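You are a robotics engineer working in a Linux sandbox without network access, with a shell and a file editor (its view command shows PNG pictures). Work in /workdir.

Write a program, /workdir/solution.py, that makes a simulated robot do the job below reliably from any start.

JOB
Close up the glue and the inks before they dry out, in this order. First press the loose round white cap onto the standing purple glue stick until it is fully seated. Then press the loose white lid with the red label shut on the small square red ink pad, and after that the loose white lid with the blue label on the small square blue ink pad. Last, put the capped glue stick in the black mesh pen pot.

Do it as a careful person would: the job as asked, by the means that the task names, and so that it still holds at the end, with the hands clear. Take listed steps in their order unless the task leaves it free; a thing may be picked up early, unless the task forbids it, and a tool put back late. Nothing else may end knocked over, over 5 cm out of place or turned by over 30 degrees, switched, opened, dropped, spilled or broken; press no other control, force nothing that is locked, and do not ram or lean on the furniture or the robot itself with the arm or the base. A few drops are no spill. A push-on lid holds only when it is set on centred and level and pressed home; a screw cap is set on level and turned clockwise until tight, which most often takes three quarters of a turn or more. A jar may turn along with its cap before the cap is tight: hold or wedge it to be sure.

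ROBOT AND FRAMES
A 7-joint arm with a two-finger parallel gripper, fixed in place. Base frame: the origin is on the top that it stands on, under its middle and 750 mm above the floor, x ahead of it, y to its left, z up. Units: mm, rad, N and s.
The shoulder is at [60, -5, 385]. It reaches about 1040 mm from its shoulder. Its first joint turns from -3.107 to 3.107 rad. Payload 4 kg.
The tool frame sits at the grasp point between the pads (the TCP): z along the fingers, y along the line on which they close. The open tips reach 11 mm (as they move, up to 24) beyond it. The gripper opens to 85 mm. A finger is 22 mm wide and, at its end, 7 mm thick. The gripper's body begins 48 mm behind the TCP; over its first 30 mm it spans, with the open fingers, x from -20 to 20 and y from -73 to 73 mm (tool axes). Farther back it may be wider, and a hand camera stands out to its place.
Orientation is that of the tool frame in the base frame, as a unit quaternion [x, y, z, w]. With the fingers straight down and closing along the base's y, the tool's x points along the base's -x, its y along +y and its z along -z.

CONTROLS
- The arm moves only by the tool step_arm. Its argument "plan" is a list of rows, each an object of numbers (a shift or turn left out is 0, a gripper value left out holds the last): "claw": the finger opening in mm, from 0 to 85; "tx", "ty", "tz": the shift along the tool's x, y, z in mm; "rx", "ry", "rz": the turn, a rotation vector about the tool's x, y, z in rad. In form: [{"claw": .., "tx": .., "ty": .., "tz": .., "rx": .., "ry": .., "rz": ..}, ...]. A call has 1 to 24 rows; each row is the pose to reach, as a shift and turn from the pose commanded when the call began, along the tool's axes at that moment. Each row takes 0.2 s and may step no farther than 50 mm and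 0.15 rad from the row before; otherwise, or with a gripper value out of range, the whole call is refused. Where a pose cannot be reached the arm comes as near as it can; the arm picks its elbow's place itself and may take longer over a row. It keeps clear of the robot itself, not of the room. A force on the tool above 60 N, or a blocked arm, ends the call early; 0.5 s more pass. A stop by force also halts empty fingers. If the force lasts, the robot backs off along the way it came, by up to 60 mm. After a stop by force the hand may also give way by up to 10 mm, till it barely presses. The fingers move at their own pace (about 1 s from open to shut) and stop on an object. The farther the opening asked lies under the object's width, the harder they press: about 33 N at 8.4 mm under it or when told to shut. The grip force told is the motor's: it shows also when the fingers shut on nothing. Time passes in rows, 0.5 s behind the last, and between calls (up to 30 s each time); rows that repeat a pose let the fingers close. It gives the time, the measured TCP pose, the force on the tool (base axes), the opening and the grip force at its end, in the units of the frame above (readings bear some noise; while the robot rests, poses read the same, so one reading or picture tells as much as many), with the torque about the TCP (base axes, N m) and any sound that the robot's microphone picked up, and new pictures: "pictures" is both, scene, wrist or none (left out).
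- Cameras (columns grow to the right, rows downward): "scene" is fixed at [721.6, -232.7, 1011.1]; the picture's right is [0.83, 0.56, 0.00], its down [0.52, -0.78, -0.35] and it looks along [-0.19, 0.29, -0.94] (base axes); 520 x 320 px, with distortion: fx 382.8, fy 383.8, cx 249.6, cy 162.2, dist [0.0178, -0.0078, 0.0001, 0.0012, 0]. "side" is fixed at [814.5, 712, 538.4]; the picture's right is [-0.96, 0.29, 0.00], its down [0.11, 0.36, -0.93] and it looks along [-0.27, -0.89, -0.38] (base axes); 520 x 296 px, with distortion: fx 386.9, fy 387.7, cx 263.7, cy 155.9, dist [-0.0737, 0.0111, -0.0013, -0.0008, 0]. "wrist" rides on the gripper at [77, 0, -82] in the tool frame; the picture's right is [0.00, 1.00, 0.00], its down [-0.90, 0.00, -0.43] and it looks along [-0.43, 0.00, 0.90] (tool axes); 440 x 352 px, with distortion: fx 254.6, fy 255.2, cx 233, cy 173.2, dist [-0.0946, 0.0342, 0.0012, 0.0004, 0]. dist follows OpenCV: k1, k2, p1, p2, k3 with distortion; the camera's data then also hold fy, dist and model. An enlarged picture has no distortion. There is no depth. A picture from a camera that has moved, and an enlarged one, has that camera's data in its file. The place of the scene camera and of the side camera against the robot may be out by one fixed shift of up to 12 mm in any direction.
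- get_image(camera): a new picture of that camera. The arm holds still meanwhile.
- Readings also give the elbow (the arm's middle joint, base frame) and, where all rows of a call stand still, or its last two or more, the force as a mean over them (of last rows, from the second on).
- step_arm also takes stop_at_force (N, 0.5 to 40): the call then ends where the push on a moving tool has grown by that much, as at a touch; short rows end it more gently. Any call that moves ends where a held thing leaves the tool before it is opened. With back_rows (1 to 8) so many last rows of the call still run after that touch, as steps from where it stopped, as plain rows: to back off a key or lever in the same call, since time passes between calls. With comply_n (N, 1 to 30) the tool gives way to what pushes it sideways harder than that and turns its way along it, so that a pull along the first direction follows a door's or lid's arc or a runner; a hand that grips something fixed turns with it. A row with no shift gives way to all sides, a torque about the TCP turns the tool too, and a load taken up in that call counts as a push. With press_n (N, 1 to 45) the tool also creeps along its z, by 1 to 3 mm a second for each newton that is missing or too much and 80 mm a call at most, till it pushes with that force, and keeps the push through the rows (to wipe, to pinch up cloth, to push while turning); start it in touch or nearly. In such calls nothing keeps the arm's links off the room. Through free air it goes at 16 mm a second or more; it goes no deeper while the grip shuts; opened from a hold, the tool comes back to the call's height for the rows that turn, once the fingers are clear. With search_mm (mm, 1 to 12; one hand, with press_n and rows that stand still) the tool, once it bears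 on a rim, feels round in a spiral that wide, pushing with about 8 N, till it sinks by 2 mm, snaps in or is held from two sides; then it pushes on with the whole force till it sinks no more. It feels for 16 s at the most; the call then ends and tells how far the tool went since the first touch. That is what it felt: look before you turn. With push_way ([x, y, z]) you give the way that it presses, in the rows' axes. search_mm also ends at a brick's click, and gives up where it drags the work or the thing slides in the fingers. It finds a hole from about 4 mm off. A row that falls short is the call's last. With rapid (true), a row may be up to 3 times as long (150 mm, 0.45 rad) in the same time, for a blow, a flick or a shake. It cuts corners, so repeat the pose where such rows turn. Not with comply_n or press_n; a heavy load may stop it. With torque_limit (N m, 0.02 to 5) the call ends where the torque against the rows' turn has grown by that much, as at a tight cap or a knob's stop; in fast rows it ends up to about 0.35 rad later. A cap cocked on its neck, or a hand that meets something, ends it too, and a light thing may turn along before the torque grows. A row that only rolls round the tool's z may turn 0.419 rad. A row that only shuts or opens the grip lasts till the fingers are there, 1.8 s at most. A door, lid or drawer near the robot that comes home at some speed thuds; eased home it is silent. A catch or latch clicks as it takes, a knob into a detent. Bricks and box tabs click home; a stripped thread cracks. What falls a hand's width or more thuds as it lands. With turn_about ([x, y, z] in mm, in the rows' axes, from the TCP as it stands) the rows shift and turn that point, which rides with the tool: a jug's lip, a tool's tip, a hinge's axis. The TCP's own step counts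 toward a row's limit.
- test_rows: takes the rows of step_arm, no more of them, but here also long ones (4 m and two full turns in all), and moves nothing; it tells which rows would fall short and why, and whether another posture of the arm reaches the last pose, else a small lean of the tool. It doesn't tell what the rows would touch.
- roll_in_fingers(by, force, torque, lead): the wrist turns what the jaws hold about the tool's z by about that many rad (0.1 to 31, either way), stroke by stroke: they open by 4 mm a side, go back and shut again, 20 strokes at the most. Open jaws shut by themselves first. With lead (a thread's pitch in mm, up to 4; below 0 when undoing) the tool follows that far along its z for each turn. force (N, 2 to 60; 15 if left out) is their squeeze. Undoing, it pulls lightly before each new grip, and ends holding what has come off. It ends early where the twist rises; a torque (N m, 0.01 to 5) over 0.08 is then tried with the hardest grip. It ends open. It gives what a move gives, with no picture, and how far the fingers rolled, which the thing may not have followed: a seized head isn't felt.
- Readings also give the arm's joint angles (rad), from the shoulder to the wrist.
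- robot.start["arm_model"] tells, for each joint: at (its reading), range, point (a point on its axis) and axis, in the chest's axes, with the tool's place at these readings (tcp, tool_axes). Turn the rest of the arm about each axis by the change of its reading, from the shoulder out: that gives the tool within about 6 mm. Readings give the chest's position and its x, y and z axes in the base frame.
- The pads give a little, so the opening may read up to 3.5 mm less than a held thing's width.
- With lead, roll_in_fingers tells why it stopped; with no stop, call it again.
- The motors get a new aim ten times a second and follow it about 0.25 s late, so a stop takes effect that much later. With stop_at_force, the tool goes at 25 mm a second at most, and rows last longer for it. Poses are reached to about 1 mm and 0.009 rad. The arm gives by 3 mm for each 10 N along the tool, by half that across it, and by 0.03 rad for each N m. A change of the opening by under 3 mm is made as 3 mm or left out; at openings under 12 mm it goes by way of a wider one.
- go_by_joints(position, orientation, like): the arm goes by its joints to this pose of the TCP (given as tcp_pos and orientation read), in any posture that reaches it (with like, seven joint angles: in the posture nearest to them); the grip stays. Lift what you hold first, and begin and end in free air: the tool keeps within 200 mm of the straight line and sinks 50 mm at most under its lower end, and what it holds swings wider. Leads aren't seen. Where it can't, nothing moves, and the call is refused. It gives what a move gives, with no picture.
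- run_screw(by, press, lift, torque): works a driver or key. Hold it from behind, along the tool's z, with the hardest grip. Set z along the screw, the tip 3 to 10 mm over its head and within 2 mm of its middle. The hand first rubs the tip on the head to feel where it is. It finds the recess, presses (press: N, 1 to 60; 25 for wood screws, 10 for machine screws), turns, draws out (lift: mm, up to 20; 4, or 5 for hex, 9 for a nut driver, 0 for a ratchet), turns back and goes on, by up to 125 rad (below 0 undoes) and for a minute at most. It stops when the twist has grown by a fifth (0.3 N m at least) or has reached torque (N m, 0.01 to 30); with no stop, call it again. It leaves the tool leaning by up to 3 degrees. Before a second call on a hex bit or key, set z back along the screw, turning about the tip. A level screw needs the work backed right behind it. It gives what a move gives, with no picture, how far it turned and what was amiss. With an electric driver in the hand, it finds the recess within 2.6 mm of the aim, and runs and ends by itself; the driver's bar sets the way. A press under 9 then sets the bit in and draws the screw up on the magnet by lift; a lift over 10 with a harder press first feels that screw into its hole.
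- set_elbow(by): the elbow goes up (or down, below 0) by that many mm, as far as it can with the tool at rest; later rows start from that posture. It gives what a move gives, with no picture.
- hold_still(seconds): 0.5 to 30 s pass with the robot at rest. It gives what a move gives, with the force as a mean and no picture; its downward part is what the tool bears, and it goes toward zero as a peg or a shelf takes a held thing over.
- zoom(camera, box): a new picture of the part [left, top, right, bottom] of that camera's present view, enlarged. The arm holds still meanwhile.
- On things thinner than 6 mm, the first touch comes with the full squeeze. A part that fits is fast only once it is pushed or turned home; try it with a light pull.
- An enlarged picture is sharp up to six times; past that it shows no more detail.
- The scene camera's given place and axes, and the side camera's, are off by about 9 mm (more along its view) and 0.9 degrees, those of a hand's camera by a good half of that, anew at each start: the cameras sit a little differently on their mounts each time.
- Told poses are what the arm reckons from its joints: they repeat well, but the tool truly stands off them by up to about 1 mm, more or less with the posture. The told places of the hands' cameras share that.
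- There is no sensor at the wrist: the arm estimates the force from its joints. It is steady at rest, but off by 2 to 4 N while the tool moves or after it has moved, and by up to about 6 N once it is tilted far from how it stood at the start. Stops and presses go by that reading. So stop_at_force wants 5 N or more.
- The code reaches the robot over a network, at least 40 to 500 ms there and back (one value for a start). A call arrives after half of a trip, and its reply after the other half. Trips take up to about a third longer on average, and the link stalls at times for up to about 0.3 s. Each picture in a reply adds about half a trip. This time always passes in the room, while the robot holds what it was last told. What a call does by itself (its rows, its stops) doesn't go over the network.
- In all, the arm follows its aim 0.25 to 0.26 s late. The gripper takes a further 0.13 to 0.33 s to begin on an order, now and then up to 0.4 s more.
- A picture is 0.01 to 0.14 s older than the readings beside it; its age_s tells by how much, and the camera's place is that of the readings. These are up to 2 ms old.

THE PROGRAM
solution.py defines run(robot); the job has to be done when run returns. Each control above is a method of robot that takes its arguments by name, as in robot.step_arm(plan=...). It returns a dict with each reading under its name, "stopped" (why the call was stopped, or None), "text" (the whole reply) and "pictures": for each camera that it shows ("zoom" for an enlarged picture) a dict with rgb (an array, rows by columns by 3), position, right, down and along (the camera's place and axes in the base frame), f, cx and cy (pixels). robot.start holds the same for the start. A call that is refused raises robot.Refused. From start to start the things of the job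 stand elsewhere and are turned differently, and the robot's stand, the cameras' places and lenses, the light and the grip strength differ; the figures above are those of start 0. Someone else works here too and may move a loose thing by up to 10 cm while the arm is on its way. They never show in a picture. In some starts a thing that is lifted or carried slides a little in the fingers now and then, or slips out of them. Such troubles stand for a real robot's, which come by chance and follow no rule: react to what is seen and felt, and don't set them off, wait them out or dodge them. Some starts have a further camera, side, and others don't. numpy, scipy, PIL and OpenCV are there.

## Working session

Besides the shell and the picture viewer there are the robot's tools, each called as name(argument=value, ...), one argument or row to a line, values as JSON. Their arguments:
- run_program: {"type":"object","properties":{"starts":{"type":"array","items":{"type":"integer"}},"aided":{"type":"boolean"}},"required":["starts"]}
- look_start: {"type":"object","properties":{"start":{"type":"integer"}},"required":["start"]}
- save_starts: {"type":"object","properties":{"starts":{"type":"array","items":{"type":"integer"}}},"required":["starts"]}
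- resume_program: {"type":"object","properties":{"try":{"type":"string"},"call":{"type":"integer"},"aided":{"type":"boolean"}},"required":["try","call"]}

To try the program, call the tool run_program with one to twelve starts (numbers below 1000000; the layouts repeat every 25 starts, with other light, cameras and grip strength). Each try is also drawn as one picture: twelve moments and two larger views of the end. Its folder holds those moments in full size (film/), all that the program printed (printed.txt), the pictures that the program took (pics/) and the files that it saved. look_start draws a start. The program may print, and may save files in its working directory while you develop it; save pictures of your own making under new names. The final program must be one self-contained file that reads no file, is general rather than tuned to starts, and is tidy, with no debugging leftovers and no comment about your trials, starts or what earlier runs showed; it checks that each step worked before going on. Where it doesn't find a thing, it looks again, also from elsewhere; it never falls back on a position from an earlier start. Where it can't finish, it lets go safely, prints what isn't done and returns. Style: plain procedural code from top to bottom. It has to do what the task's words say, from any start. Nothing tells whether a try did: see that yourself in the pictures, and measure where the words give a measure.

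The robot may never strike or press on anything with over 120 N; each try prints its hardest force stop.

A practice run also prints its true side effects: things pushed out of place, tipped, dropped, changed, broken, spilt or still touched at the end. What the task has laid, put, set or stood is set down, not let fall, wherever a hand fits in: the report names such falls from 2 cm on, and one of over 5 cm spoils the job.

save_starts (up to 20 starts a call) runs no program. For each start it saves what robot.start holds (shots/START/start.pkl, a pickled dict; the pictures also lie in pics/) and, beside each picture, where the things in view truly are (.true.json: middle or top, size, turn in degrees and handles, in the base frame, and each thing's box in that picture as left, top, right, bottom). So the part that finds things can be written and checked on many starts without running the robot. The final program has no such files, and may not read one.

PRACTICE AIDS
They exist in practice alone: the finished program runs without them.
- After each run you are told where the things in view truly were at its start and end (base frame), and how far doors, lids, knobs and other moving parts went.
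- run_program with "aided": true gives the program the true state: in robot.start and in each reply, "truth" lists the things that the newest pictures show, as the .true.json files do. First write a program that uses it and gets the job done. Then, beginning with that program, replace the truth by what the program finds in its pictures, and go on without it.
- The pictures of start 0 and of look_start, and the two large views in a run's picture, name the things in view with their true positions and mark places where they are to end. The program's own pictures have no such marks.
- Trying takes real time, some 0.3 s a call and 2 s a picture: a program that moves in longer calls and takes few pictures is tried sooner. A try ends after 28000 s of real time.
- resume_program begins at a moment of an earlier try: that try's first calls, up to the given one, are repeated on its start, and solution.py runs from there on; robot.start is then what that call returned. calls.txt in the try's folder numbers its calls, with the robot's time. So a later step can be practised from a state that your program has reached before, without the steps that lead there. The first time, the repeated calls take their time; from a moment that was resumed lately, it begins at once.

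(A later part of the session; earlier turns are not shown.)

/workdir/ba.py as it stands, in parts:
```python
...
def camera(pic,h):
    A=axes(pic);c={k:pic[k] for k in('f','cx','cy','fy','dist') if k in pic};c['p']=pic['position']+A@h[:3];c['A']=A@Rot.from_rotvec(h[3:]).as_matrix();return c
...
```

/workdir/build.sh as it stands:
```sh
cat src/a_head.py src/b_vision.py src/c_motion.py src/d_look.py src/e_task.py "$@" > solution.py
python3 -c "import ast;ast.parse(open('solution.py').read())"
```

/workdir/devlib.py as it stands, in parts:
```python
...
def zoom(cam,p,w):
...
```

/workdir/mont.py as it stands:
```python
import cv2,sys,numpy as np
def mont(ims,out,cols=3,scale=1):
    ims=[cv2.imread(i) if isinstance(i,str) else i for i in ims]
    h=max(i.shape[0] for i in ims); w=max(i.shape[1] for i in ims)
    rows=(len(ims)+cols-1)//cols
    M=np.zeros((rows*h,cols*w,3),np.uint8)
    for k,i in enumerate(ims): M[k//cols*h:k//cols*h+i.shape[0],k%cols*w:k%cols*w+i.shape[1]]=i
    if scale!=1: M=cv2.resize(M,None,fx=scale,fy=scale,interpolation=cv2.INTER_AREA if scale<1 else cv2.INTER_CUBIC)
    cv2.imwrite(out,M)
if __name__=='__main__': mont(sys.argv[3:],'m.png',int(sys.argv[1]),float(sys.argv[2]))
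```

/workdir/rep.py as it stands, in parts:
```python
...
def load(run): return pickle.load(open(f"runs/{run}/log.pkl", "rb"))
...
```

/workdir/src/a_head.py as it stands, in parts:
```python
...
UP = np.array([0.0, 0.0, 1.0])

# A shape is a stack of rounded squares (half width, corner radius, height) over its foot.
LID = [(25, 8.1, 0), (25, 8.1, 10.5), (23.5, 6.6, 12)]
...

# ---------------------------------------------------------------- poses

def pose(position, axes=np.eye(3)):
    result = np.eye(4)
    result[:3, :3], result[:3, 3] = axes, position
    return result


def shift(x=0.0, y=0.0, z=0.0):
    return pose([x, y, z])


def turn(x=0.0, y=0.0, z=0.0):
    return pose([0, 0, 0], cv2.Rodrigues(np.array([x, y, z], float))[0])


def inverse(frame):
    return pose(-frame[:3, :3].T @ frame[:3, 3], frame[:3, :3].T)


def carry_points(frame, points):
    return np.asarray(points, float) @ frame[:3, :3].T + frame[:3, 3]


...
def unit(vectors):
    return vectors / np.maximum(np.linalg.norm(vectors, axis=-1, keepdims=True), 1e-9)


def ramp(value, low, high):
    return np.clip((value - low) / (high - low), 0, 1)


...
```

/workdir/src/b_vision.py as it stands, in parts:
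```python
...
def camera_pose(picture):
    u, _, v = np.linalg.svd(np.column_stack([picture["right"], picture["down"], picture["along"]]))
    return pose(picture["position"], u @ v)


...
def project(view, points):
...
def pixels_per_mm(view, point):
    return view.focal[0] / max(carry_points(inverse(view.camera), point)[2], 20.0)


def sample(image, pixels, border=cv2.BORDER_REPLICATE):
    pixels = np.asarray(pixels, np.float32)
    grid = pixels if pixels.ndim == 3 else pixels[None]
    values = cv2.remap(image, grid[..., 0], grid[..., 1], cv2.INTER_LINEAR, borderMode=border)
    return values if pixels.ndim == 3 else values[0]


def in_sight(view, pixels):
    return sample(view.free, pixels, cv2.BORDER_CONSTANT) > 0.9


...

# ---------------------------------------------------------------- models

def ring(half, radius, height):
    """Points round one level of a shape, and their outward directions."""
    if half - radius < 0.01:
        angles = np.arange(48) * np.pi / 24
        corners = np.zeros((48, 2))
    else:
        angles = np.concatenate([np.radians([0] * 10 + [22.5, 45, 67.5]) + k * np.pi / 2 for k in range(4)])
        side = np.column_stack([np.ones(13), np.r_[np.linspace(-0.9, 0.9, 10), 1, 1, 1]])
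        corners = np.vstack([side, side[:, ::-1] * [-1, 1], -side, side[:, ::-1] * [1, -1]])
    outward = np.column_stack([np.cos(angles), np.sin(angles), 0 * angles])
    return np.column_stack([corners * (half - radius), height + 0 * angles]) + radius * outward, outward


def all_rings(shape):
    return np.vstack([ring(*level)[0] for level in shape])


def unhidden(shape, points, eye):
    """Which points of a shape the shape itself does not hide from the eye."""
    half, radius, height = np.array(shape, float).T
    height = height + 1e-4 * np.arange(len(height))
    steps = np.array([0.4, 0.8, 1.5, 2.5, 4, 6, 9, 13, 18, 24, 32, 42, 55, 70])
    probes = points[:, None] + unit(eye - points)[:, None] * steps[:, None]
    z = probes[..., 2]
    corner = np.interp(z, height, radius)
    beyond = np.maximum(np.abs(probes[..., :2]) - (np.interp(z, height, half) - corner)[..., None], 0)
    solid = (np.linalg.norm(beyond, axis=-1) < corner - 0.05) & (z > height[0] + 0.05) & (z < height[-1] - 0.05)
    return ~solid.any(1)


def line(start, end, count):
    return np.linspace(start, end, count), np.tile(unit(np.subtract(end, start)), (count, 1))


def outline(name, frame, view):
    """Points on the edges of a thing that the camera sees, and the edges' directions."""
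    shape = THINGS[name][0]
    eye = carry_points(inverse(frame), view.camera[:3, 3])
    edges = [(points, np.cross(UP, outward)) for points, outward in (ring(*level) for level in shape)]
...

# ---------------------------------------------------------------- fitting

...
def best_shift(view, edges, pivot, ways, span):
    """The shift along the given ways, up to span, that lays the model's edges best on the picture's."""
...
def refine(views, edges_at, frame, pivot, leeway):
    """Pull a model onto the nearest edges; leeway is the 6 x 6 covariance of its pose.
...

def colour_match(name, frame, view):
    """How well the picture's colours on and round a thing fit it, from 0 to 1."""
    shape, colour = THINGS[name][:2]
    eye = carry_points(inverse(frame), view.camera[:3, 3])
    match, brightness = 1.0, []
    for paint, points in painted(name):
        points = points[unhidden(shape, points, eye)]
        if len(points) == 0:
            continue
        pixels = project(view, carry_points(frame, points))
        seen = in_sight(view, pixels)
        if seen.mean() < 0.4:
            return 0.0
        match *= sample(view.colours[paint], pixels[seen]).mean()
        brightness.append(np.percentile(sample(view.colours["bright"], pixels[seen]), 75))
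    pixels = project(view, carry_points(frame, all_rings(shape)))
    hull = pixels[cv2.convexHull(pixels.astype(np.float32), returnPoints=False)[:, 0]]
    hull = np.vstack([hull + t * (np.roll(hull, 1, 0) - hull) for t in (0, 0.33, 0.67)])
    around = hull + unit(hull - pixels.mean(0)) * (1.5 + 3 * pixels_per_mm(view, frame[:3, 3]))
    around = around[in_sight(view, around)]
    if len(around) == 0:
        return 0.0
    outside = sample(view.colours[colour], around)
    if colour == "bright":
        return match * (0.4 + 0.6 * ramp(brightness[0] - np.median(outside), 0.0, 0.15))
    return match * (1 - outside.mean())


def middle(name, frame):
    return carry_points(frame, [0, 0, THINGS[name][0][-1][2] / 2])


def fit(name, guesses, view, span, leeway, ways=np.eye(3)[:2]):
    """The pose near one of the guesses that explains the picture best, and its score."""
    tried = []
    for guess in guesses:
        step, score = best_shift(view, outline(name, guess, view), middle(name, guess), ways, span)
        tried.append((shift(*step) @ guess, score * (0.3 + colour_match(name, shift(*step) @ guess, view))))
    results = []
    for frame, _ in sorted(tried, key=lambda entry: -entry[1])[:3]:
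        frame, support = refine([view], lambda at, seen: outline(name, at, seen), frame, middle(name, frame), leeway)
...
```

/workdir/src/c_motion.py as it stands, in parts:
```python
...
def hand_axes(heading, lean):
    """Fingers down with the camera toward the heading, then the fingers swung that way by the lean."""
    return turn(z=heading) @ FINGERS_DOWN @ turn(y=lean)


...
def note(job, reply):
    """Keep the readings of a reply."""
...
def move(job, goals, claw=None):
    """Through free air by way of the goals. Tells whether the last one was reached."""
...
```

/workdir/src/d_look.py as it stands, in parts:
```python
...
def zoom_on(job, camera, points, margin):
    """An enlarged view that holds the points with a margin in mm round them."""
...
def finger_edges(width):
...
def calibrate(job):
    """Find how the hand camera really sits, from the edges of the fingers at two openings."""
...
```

```bash
cd /workdir && head -1 runs/011_start8/printed.txt && cat > src/x_exp.py <<'EOF'

import pickle
np.set_printoptions(suppress=True, linewidth=200, precision=2)
def resumed(robot):
    job = SimpleNamespace(robot=robot, places={}, held=None, sounds="", blocked=[])
    note(job, robot.hold_still(seconds=0.5))
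    pictures = {c: robot.get_image(camera=c)["pictures"][c] for c in ("scene", "side", "wrist")}
    job.lenses = {camera: make_view(pictures[camera], camera_pose(pictures[camera])) for camera in pictures}
    job.mount = job.told_mount = inverse(job.tool) @ camera_pose(pictures["wrist"])
    calibrate(job)
    return job
_mv = make_view
def make_view(p, c):
    v = _mv(p, c); v.picture = p
    return v
def run(robot):
    job = resumed(robot)
    out = []
    f = shift(543, -19, 0) @ turn(z=np.radians(-14))
    for h, lean in ((0, 0), (0, 0.4), (0, 0.8), (0.9, 0), (-0.8, -0.2)):
        tool = shift(543, -19, 6) @ hand_axes(h, lean) @ shift(10, 0, -90)
        tool = shift(z=max(0, 135 - tool[2, 3])) @ tool
        move(job, [tool])
        v = zoom_on(job, "wrist", carry_points(f, all_rings(LID)), 8)
        out.append((v.picture, v.camera))
    pickle.dump(out, open("data.pkl", "wb"))
EOF
sh build.sh src/x_exp.py
```

```text
hand camera: support 0.99 [ 73.18   2.72 -79.61]
```

resume_program(
  try="011_start8",
  call=150,
)

```text
start 8: the program ran to its end; ended at 154 s after 21 calls; force stops 0; side effects: none; picture: runs/012_start8/film.png
truly, at the start (base frame, mm): purple glue stick middle [581.0, 42.0, 44.0], turned 55.0 degrees; red ink pad middle [319.0, 157.0, 10.0], turned -99.0 degrees; blue ink pad middle [405.0, -102.0, 10.0], turned -134.0 degrees; pen pot middle [280.0, -31.0, 49.0], turned 88.0 degrees; blue ink pad lid middle [660.0, 10.0, 6.0], turned 0.0 degrees; purple glue stick cap middle [440.0, 100.0, 15.0], turned 0.0 degrees; red ink pad lid middle [670.0, 150.0, 6.0], turned 0.0 degrees
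truly, at the end (base frame, mm): purple glue stick middle [582.0, 42.0, 44.0], turned 55.0 degrees; red ink pad middle [319.0, 158.0, 10.0], turned -99.0 degrees; blue ink pad middle [405.0, -102.0, 10.0], turned -134.0 degrees; pen pot middle [280.0, -31.0, 49.0], turned 88.0 degrees; purple glue stick cap middle [582.0, 42.0, 83.0], turned -15.0 degrees; blue ink pad lid middle [660.0, 10.0, 6.0], turned 0.0 degrees; red ink pad lid middle [319.0, 158.0, 18.0], turned -9.0 degrees; small acrylic block middle [520.0, 286.0, 12.0], turned 5.0 degrees; stamp scrubbing pad middle [810.0, 220.0, 7.0], turned 0.0 degrees; white card scrap middle [389.0, 283.0, 0.0], its own corners [[335.0, 241.0, 0.0], [443.0, 241.0, 0.0], [444.0, 325.0, 0.0], [336.0, 325.0, 0.0]], 100% lying open; dog stamp middle [501.0, 372.0, 19.0], turned 0.0 degrees; large acrylic block middle [503.0, 373.0, 9.0], turned -180.0 degrees; black ink pad middle [603.0, 380.0, 11.0], turned -19.0 degrees; black ink pad lid middle [603.0, 380.0, 6.0], turned -19.0 degrees
truly, parts that move: stamp case lid turns from 0 (shut) to 178 (open) degrees: -0 at the start, -0 to -0 on the way, -0 at the end; stamping platform lid turns from 0 (shut) to 180 (open) degrees: -0.3 at the start, -0.3 to -0.3 on the way, -0.3 at the end
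hand camera: support 0.99 [ 73.12   2.75 -79.62]
```

```bash
cd /workdir && sed -n '146,175p' runs/011_start8/calls.txt | tr '\n' ';'; echo; ls runs/011_start8/pics/*wrist.png
```

```text
146 133.3 s step_arm;147 133.4 s get_image;148 133.6 s zoom;149 135.8 s step_arm;150 135.8 s get_image;151 136.1 s zoom;152 137.3 s step_arm;153 138.4 s step_arm;154 138.5 s zoom;155 139.3 s step_arm;156 141.7 s step_arm;157 143.7 s step_arm;158 144.5 s step_arm;159 145.8 s step_arm;160 147.4 s step_arm;161 149.0 s step_arm;162 149.1 s get_image;163 149.3 s zoom;164 150.9 s step_arm;165 150.9 s get_image;166 151.4 s zoom;167 151.8 s zoom;168 152.1 s zoom;169 152.2 s zoom;170 152.3 s zoom;171 152.4 s zoom;172 154.1 s zoom;173 154.5 s zoom;174 154.9 s zoom;175 155.3 s zoom;
runs/011_start8/pics/000_wrist.png
runs/011_start8/pics/071_wrist.png
runs/011_start8/pics/074_wrist.png
runs/011_start8/pics/123_wrist.png
runs/011_start8/pics/127_wrist.png
runs/011_start8/pics/169_wrist.png
runs/011_start8/pics/173_wrist.png
runs/011_start8/pics/186_wrist.png
runs/011_start8/pics/189_wrist.png
runs/011_start8/pics/271_wrist.png
runs/011_start8/pics/274_wrist.png
```

resume_program(
  try="011_start8",
  call=165,
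)

```text
start 8: the program ran to its end; ended at 173 s after 21 calls; force stops 0; side effects: blue pad/cap on the floor; picture: runs/013_start8/film.png
truly, at the start (base frame, mm): purple glue stick middle [581.0, 42.0, 44.0], turned 55.0 degrees; red ink pad middle [319.0, 157.0, 10.0], turned -99.0 degrees; blue ink pad middle [405.0, -102.0, 10.0], turned -134.0 degrees; pen pot middle [280.0, -31.0, 49.0], turned 88.0 degrees; blue ink pad lid middle [660.0, 10.0, 6.0], turned 0.0 degrees; purple glue stick cap middle [440.0, 100.0, 15.0], turned 0.0 degrees; red ink pad lid middle [670.0, 150.0, 6.0], turned 0.0 degrees
truly, at the end (base frame, mm): purple glue stick middle [582.0, 42.0, 44.0], turned 55.0 degrees; red ink pad middle [319.0, 158.0, 10.0], turned -99.0 degrees; blue ink pad middle [405.0, -102.0, 10.0], turned -134.0 degrees; pen pot middle [280.0, -31.0, 49.0], turned 89.0 degrees; purple glue stick cap middle [582.0, 42.0, 83.0], turned -15.0 degrees; red ink pad lid middle [319.0, 158.0, 18.0], turned -9.0 degrees; small acrylic block middle [520.0, 286.0, 12.0], turned 5.0 degrees; stamp scrubbing pad middle [810.0, 220.0, 7.0], turned 0.0 degrees; white card scrap middle [389.0, 283.0, 0.0], its own corners [[335.0, 241.0, 0.0], [443.0, 241.0, 0.0], [444.0, 325.0, 0.0], [336.0, 325.0, 0.0]], 100% lying open; dog stamp middle [501.0, 372.0, 19.0], turned 0.0 degrees; large acrylic block middle [503.0, 373.0, 9.0], turned -180.0 degrees; black ink pad middle [603.0, 380.0, 11.0], turned -19.0 degrees; black ink pad lid middle [603.0, 380.0, 6.0], turned -19.0 degrees
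truly, parts that move: stamp case lid turns from 0 (shut) to 178 (open) degrees: -0 at the start, -0 to -0 on the way, -0 at the end
hand camera: support 0.31 [ 85.34  -6.93 -61.6 ]
```

```bash
cd /workdir && ls runs/013_start8/pics | head -30 | tr '\n' ' '; python3 mont.py 3 1 $(ls runs/013_start8/pics/*zoom.png | head -3) $(ls runs/013_start8/pics/*wrist.png | tail -1) $(ls runs/013_start8/pics/*scene.png | tail -1) $(ls runs/013_start8/pics/*side.png | tail -1)
```

```text
193_wrist.json 193_wrist.png 195_scene.json 195_scene.png 196_side.json 196_side.png 197_wrist.json 197_wrist.png 200_zoom.json 200_zoom.png 203_zoom.json 203_zoom.png 204_zoom.json 204_zoom.png 207_zoom.json 207_zoom.png 209_zoom.json 209_zoom.png 211_zoom.json 211_zoom.png 213_zoom.json 213_zoom.png 216_zoom.json 216_zoom.png 
```

View /workdir/m.png

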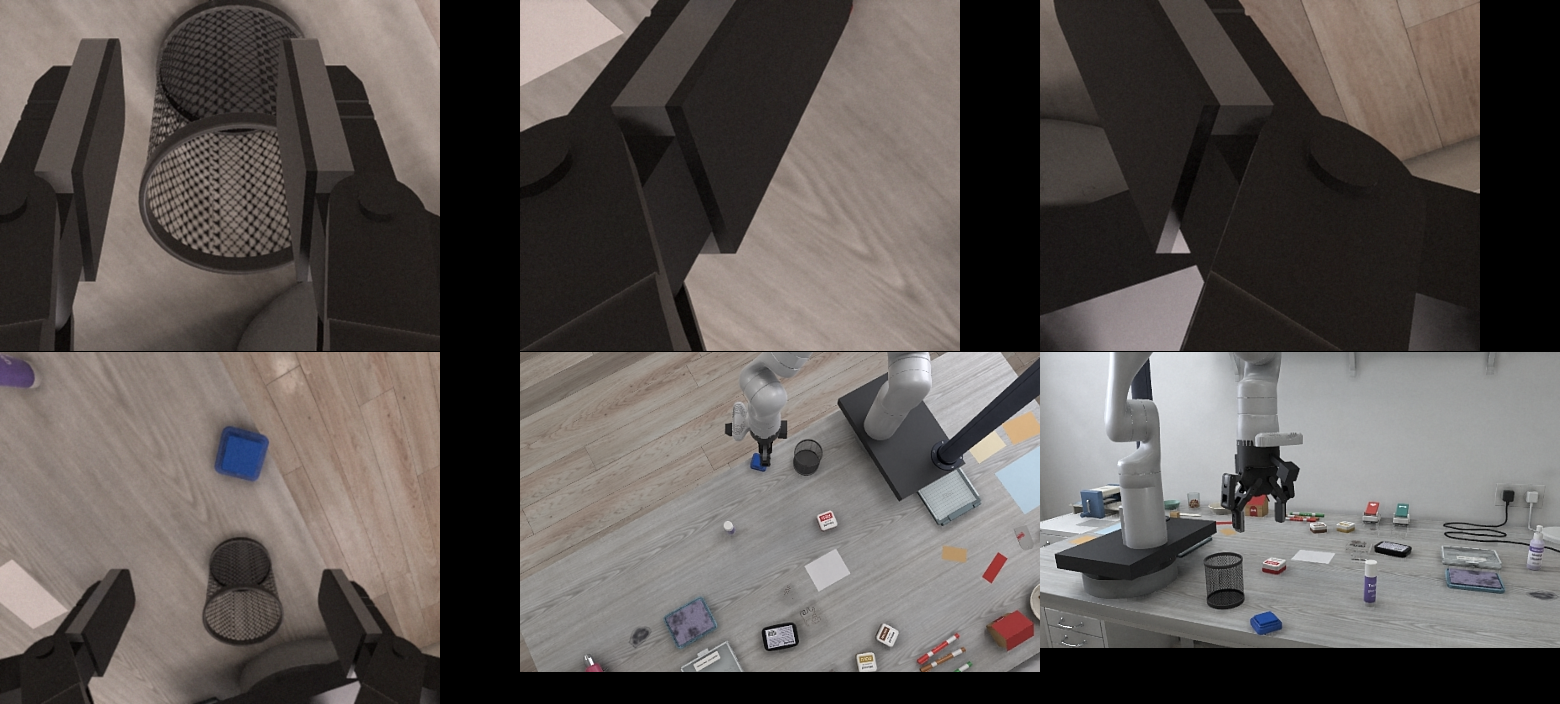

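```bash
cd /workdir && cp -r src src_v1 && python3 - <<'EOF'
s=open('src/a_head.py').read()
head,rest=s.split('# A shape is a stack',1)
poses='# ---------------------------------------------------------------- poses'+rest.split('# ---------------------------------------------------------------- poses')[1]
things='''# ---------------------------------------------------------------- the things

def round_levels(*levels):
    return [(radius, radius, height) for radius, height in levels]


# A shape is a stack of rounded squares (half width, corner radius, height) over its foot.
# A hollow is the same, from its mouth inward.
LID = [(25, 8.1, 0), (25, 8.1, 10.5), (23.5, 6.6, 12)]
LID_HOLLOW = [(22.6, 5.7, 0), (22.6, 5.7, 10)]
LABEL = [(-18.95, -18.95, 12.17), (18.95, -18.95, 12.17), (18.95, -2.27, 12.17), (-18.95, -2.27, 12.17)]
PAD = [(25, 8.1, 1.2), (25, 8.1, 11), (24.45, 7.5, 12), (21.05, 4.6, 12), (20.55, 4.6, 15.3),
       (18, 3.1, 15.3), (18, 3.1, 18.95), (17, 2.2, 20)]
CAP = round_levels((12.48, 0), (12.48, 28), (11.46, 29))
CAP_HOLLOW = round_levels((10.8, 0), (10.8, 27))
BARREL = round_levels((12, 0), (12, 9.6), (12.43, 9.6), (12.43, 68))
STICK = BARREL + round_levels((9.74, 68), (9.74, 81.9), (8.37, 81.9), (8.2, 86.9))
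CAPPED = BARREL + round_levels((12.48, 96), (11.46, 97))
POT = round_levels((39.9, 1), (41.1, 96.2))
POT_HOLLOW = round_levels((38.2, 96.5), (38.3, 89), (38.2, 4.2))

UPRIGHT, ON_SIDE, UPSIDE_DOWN = np.eye(4), turn(x=np.pi / 2), turn(x=np.pi)


def thing(shape, hollow, hold, good, *looks):
    """Hold is the height to grip it at, good the least score that counts as seeing it.

    A look is a way it may rest, the colour that marks it then, that colour's middle and size,
    and the turn in degrees after which it looks the same. The first look is the upright one.
    """
    return SimpleNamespace(shape=shape, hollow=hollow, hold=hold, good=good, looks=looks,
                           colour=looks[0][1], height=shape[-1][2], width=2 * max(shape)[0])


def glue_stick(shape, hold):
    return thing(shape, [], hold, 0.4, (UPRIGHT, "purple", (0, 0, 50), 28, 1), (ON_SIDE, "purple", (0, 0, 36), 36, 360))


def lid(colour):
    return thing(LID, LID_HOLLOW, 6, 0.42, (UPRIGHT, colour, (0, -10.6, 12), 26, 360),
                 (UPSIDE_DOWN, "bright", (0, 0, 6), 48, 90))


def pad(colour):
    return thing(PAD, [], None, 0.42, (UPRIGHT, colour, (0, 0, 12), 50, 90))


THINGS = {
    "cap": thing(CAP, CAP_HOLLOW, 15, 0.5, (UPRIGHT, "bright", (0, 0, 29), 23, 1),
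                 (ON_SIDE, "bright", (0, 0, 14), 26, 360), (UPSIDE_DOWN, "bright", (0, 0, 8), 26, 1)),
    "stick": glue_stick(STICK, 52),
    "capped stick": glue_stick(CAPPED, 83),
    "red lid": lid("red"),
    "blue lid": lid("blue"),
    "red pad": pad("red"),
    "blue pad": pad("blue"),
    "pot": thing(POT, POT_HOLLOW, None, 0.4, (UPRIGHT, "dark", (0, 0, 30), 80, 1)),
}

# What each loose thing goes on or in, and how high its foot is when it is home.
HOME = {"cap": ("stick", 68), "red lid": ("red pad", 12), "blue lid": ("blue pad", 12), "capped stick": ("pot", 4)}


'''
open('src/a_head.py','w').write(head+'\n'+poses+things)

s=open('src/b_vision.py').read()
pics=s.split('# ---------------------------------------------------------------- models')[0]
fitting=s.split('# ---------------------------------------------------------------- fitting')[1].split('def colour_match')[0]
models='''# ---------------------------------------------------------------- models

def ring(half, radius, height):
    """Points round one level of a shape, and their outward directions."""
    if half - radius < 0.01:
        angles = np.arange(48) * np.pi / 24
        corners = np.zeros((48, 2))
    else:
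        angles = np.concatenate([np.radians([0] * 10 + [22.5, 45, 67.5]) + k * np.pi / 2 for k in range(4)])
        side = np.column_stack([np.ones(13), np.r_[np.linspace(-0.9, 0.9, 10), 1, 1, 1]])
        corners = np.vstack([side, side[:, ::-1] * [-1, 1], -side, side[:, ::-1] * [1, -1]])
    outward = np.column_stack([np.cos(angles), np.sin(angles), 0 * angles])
    return np.column_stack([corners * (half - radius), height + 0 * angles]) + radius * outward, outward


def rings(levels):
    return np.vstack([ring(*level)[0] for level in levels])


def bulk(name, frame):
    return carry_points(frame, rings(THINGS[name].shape))


def middle(name, frame):
    return carry_points(frame, THINGS[name].height / 2 * UP)


def resting(name, attitude):
    """The pose in which a thing rests on the table in this attitude, with its middle over the origin."""
    return shift(*-middle(name, attitude)[:2], -min(bulk(name, attitude)[:, 2].min(), attitude[2, 3])) @ attitude


def outside_by(half, radius, points):
    """How far points lie outside a rounded square."""
    return np.linalg.norm(np.maximum(np.abs(points[..., :2]) - np.asarray(half - radius)[..., None], 0), axis=-1) - radius


def unhidden(name, points, eye):
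    """Which points of a thing the thing itself does not hide from the eye."""
    half, radius, height = np.array(THINGS[name].shape, float).T
    height = height + 1e-4 * np.arange(len(height))
    steps = np.array([0.4, 0.8, 1.5, 2.5, 4, 6, 9, 13, 18, 24, 32, 42, 55, 70])
    probes = points[:, None] + unit(eye - points)[:, None] * steps[:, None]
    z = probes[..., 2]
    solid = outside_by(np.interp(z, height, half), np.interp(z, height, radius), probes) < -0.05
    seen = ~(solid & (z > height[0] + 0.05) & (z < height[-1] - 0.05)).any(1)
    if THINGS[name].hollow:
        (half, radius, mouth), floor = THINGS[name].hollow[0], THINGS[name].hollow[-1][2]
        if (eye[2] - mouth) * (mouth - floor) > 0:
            exits = points + (eye - points) * ((mouth - points[:, 2]) / (eye[2] - points[:, 2] + 1e-6))[:, None]
            seen |= ((outside_by(half, radius, points) < 0.3) & (outside_by(half, radius, exits) < 0.01)
                     & ((points[:, 2] - floor) * (mouth - floor) >= 0))
    return seen


def line(start, end, count):
    return np.linspace(start, end, count), np.tile(unit(np.subtract(end, start)), (count, 1))


def outline(name, frame, view):
    """Points on the edges of a thing that the camera sees, and the edges' directions."""
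    shape = THINGS[name].shape
    eye = carry_points(inverse(frame), view.camera[:3, 3])
    edges = [(points, np.cross(UP, outward)) for points, outward in (ring(*level) for level in shape + THINGS[name].hollow)]
    for (half, radius, low), (_, _, high) in zip(shape, shape[1:]):
        distance = np.hypot(*eye[:2])
        if half == radius and high - low > 5 and distance > radius + 3:
            for side in (-1, 1):
                angle = np.arctan2(eye[1], eye[0]) + side * np.arccos(radius / distance)
                x, y = radius * np.cos(angle), radius * np.sin(angle)
                edges.append(line((x, y, low + 1), (x, y, high - 1), int(np.clip((high - low) / 2, 6, 20))))
    if shape is LID:
        edges += [[part[1:-1] for part in line(a, b, 16)] for a, b in zip(LABEL, LABEL[1:] + LABEL[:1])]
    points, directions = (np.vstack(parts) for parts in zip(*edges))
    seen = unhidden(name, points, eye)
    return carry_points(frame, points[seen]), directions[seen] @ frame[:3, :3].T


def painted(name):
    """Patches of a thing's surface as (colour, points)."""
    shape, colour = THINGS[name].shape, THINGS[name].colour
    barrel = round_levels((12.5, 16), (12.5, 28), (12.5, 40), (12.5, 52), (12.5, 64))
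    if shape is LID:
        label = [(x, y, 12.2) for x in np.linspace(-17, 17, 9) for y in (-17, -15.5, -10.6, -5.7, -4.2)]
        white = [(21.5, 5, 12.2), (25, 8.1, 6), (23.8, 7, 0), (7, 2, 9.9), (15, 3, 9.9)]
        return [(colour, np.array(label)), ("pale", rings(white)[::2])]
    if shape is PAD:
        patches = [(colour, [(8, 2, 20), (15, 2, 20), (23, 6, 12), (25, 8.1, 7)])]
    elif shape is CAP:
        patches = [("pale", round_levels((4, 29), (9, 29), (12.5, 7), (12.5, 21), (11.6, 0)))]
    elif shape is POT:
        patches = [(colour, round_levels((39.6, 98), (40, 4), (15, 4.3), (30, 4.3)))]
    elif shape is STICK:
        patches = [(colour, barrel + round_levels((11.2, 68), (9.8, 75))), ("pale", round_levels((5, 87)))]
    else:
        patches = [(colour, barrel), ("pale", round_levels((6, 97), (12.5, 74), (12.5, 80), (12.5, 90)))]
    return [(paint, rings(levels)[::2]) for paint, levels in patches]


# ---------------------------------------------------------------- fitting'''
tail='''def colour_match(name, frame, view):
    """How well the picture's colours on and round a thing fit it, from 0 to 1."""
    colour = THINGS[name].colour
    pixels = project(view, bulk(name, frame))
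    hull = pixels[cv2.convexHull(pixels.astype(np.float32), returnPoints=False)[:, 0]]
    hull = np.vstack([hull + t * (np.roll(hull, 1, 0) - hull) for t in (0, 0.33, 0.67)])
    around = hull + unit(hull - pixels.mean(0)) * (1.5 + 3 * pixels_per_mm(view, frame[:3, 3]))
    around = around[in_sight(view, around)]
    if len(around) == 0 or in_sight(view, pixels).mean() < 0.4:
        return 0.0
    outside = sample(view.colours[colour], around)
    match = 1.0 if colour == "bright" else 1 - outside.mean()
    eye = carry_points(inverse(frame), view.camera[:3, 3])
    for paint, points in painted(name):
        pixels = project(view, carry_points(frame, points))
        pixels = pixels[unhidden(name, points, eye) & in_sight(view, pixels)]
        if len(pixels) == 0:
            match *= 0.8
            continue
        match *= sample(view.colours[paint], pixels).mean()
        if colour == "bright":
            match *= 0.4 + 0.6 * ramp(np.percentile(sample(view.colours[colour], pixels), 75) - np.median(outside), 0, 0.15)
    return match


ON_TABLE = np.diag(np.array([3, 3, 0.4, 0.002, 0.002, 0.1]) ** 2)
ASKEW = np.diag(np.array([3, 3, 3, 0.1, 0.1, 0.1]) ** 2)


def fit(name, guesses, view, span, leeway=ON_TABLE, ways=np.eye(3)[:2], by_colour=0.7):
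    """The pose near one of the guesses that explains the picture best, and its score from 0 to 1."""
    def colour_factor(frame):
        return 1 - by_colour + by_colour * colour_match(name, frame, view)

    tried = []
    for guess in guesses:
        step, score = best_shift(view, outline(name, guess, view), middle(name, guess), ways, span)
        tried.append((shift(*step) @ guess, score * colour_factor(shift(*step) @ guess)))
    results = []
    for frame, _ in best_first(tried)[:3]:
        frame, support = refine([view], lambda at, seen: outline(name, at, seen), frame, middle(name, frame), leeway)
        results.append((frame, support * colour_factor(frame)))
    return best_first(results)[0]


def best_first(scored):
    return sorted(scored, key=lambda entry: -entry[1])


def spots(view, colour, size, height, around, radius):
    """Places at a height and within a radius where a colour shows in about this size, best first."""
    ticks = np.arange(-radius - 2 * size, radius + 2 * size, size / 12)
    places = np.stack([*np.meshgrid(around[0] + ticks, around[1] + ticks), np.full((len(ticks),) * 2, height)], -1)
    pixels = project(view, places)
    seen = in_sight(view, pixels).astype(np.float32)
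    flat = sample(view.colours[colour], pixels)

    def blurred(sigma):
        return cv2.GaussianBlur(flat * seen, (0, 0), sigma) / (cv2.GaussianBlur(seen, (0, 0), sigma) + 1e-3)

    response = blurred(3) - blurred(9)
    if colour == "bright":
        sharp = blurred(1.5)
        rim = [np.roll(sharp, (round(10 * np.cos(a)), round(10 * np.sin(a))), (0, 1)) for a in np.arange(12) * np.pi / 6]
        response = np.minimum(2 * response, blurred(2.5) - np.sort(rim, axis=0)[-2])
    near = np.linalg.norm(places[..., :2] - around[:2], axis=-1) < radius
    peaks = (response == maximum_filter(response, 9)) & (response > 0.02) & near & (seen > 0)
    return places[peaks][np.argsort(-response[peaks])[:25]]


def recognise(name, view, around, radius, tumbled=False):
    """Poses within a radius at which the picture may show a thing, with scores, best first."""
    fits = []
    for attitude, colour, mark, size, period in THINGS[name].looks[:None if tumbled else 1]:
        rest = resting(name, attitude)
        mark = carry_points(rest, mark)
        likely = []
        for rank, spot in enumerate(spots(view, colour, size, mark[2], around, radius)):
            frames = [shift(*spot) @ turn(z=yaw) @ shift(*-mark) @ rest for yaw in np.radians(np.arange(0, period, 10))]
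            matches = best_first([(frame, colour_match(name, frame, view)) for frame in frames])
            guesses = [frame for frame, _ in matches[:None if colour == "bright" else 6]]
            likely.append((guesses, matches[0][1] / (1 + 0.15 * rank)))
        fits += [fit(name, guesses, view, 8 + size / 5) for guesses, _ in best_first(likely)[:5]]
    return best_first(fits)


'''
open('src/b_vision.py','w').write(pics+models+fitting+tail)
EOF
cat > p4.py <<'EOF'
import pickle, sys, cv2, numpy as np, json, glob
exec("".join(open(f"src/{f}.py").read() for f in ["a_head", "b_vision"]))
exec(open("src/c_motion.py").read().split("def hand_balls")[0])
exec("def finger_edges"+open("src/d_look.py").read().split("def finger_edges")[1].split("def calibrate")[0])
np.set_printoptions(suppress=True, linewidth=200, precision=2)
w=json.load(open('runs/011_start14/pics/000_wrist.json')); print(w.keys())
told=pose([78.4,-0.65,-81.25],np.column_stack([[0,1,0],[-0.90,0,-0.43],[-0.43,0,0.90]]))
for d in sorted(glob.glob('runs/01[0-3]_*')):
    s=int(d.split('start')[1]); st=pickle.load(open(f'shots/{s}/start.pkl','rb'))
    told=inverse(pose(st['tcp_pos'],Rotation.from_quat(st['orientation']).as_matrix()))@camera_pose(st['pictures']['wrist'])
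    f=sorted(glob.glob(d+'/pics/*zoom.png'))[0]; p=json.load(open(f[:-3]+'json')); p['rgb']=cv2.imread(f)[...,::-1]
    p={**p,**p.get('camera',{})} if isinstance(p.get('camera'),dict) else p
    view=make_view(p,told); edges=finger_edges(30.0); res=[]
    leeway = np.diag(np.array([2, 2, 2, 0.008, 0.008, 0.008]) ** 2)
    for depth in range(-18,19,3):
        e=shift(*depth*told[:3,2])
        e=shift(*best_shift(view,(carry_points(e,edges[0]),edges[1]),np.zeros(3),told[:3,:2].T,12)[0])@e
        res.append(refine([view],lambda at,v:(carry_points(at,edges[0]),edges[1]@at[:3,:3].T),e,np.zeros(3),leeway))
    e,sc=best_first(res)[0]
    print(d,(inverse(e)@told)[:3,3],np.array([r[1] for r in res]),open(d+'/printed.txt').readline().strip()[12:])
EOF
python3 p4.py
```

```text
dict_keys(['position', 'right', 'down', 'along', 'f', 'cx', 'cy', 'fy', 'dist', 'model', 'age_s'])
runs/010_start0 [ 81.47   0.3  -90.61] [0.31 0.29 0.38 0.43 0.37 0.38 0.5  0.35 0.63 0.99 0.98 0.63 0.55]  support 0.96 [ 83.11   0.27 -91.41]
runs/010_start1 [ 71.5    0.4  -71.77] [0.6  0.66 0.98 0.74 0.65 0.59 0.54 0.43 0.31 0.4  0.37 0.36 0.32]  support 0.98 [ 72.2    0.49 -72.08]
runs/010_start2 [ 74.72  -0.5  -86.55] [0.33 0.44 0.37 0.38 0.27 0.56 0.88 0.99 0.46 0.64 0.58 0.45 0.51]  support 0.99 [ 77.15  -0.56 -87.77]
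runs/010_start3 [ 82.26   1.49 -88.76] [0.17 0.28 0.36 0.42 0.38 0.41 0.54 0.58 0.88 0.98 0.68 0.68 0.62]  support 0.95 [ 81.43   1.53 -88.61]
runs/010_start4 [ 76.74   3.55 -79.94] [0.43 0.33 0.38 0.52 0.59 0.97 0.96 0.65 0.6  0.56 0.49 0.45 0.33]  support 0.76 [ 77.85   3.44 -80.56]
runs/010_start5 [ 73.09  -0.8  -88.97] [0.26 0.39 0.35 0.41 0.38 0.27 0.63 0.98 0.98 0.36 0.59 0.39 0.54]  support 0.98 [ 75.2   -0.99 -90.47]
runs/011_start10 [ 70.07   1.64 -83.3 ] [0.48 0.27 0.53 0.6  0.65 0.99 0.7  0.69 0.64 0.33 0.37 0.46 0.4 ]  support 0.98 [ 70.86   1.57 -83.9 ]
runs/011_start11 [ 77.72   1.65 -92.99] [0.34 0.37 0.38 0.25 0.39 0.44 0.49 0.52 0.6  0.96 0.95 0.69 0.6 ]  support 0.95 [ 78.53   1.87 -93.52]
runs/011_start12 [ 78.74  -0.27 -86.12] [0.25 0.34 0.39 0.36 0.36 0.55 0.63 0.98 0.98 0.64 0.59 0.52 0.45]  support 0.92 [ 80.24  -0.12 -87.12]
runs/011_start13 [ 73.57  -1.69 -83.13] [0.37 0.38 0.37 0.36 0.59 0.87 0.95 0.66 0.62 0.53 0.4  0.41 0.41]  support 0.96 [ 74.64  -1.8  -83.85]
runs/011_start14 [ 81.99  -1.82 -90.62] [0.46 0.38 0.34 0.31 0.37 0.34 0.38 0.54 0.6  0.98 0.98 0.71 0.63]  support 0.31 [ 73.76   1.99 -76.15]
runs/011_start3 [ 82.25   1.48 -88.76] [0.17 0.3  0.38 0.42 0.37 0.41 0.54 0.58 0.89 0.98 0.68 0.68 0.61]  support 0.95 [ 81.4    1.51 -88.63]
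runs/011_start4 [ 76.83   3.56 -79.91] [0.45 0.37 0.45 0.52 0.58 0.95 0.95 0.67 0.58 0.56 0.45 0.43 0.33]  support 0.77 [ 77.99   3.15 -80.46]
runs/011_start7 [ 70.98  -0.38 -86.44] [0.35 0.29 0.24 0.3  0.53 0.87 0.97 0.97 0.72 0.62 0.2  0.27 0.39]  support 0.97 [ 72.43  -0.37 -87.31]
runs/011_start8 [ 71.09   2.71 -78.65] [0.4  0.24 0.52 0.64 0.98 0.67 0.63 0.53 0.51 0.43 0.55 0.36 0.3 ]  support 0.99 [ 73.18   2.72 -79.61]
runs/011_start9 [ 73.19  -0.21 -74.7 ] [0.29 0.18 0.59 0.98 0.64 0.61 0.54 0.39 0.36 0.44 0.34 0.27 0.24]  support 0.98 [ 73.58  -0.23 -75.04]
runs/012_start8 [ 71.59   2.7  -78.84] [0.21 0.26 0.57 0.64 0.99 0.67 0.65 0.63 0.59 0.49 0.47 0.44 0.42]  support 0.99 [ 73.12   2.75 -79.62]
runs/013_start8 [ 71.36   2.16 -79.  ] [0.36 0.28 0.41 0.44 0.94 0.4  0.66 0.59 0.41 0.3  0.57 0.56 0.52]  support 0.31 [ 85.34  -6.93 -61.6 ]
```

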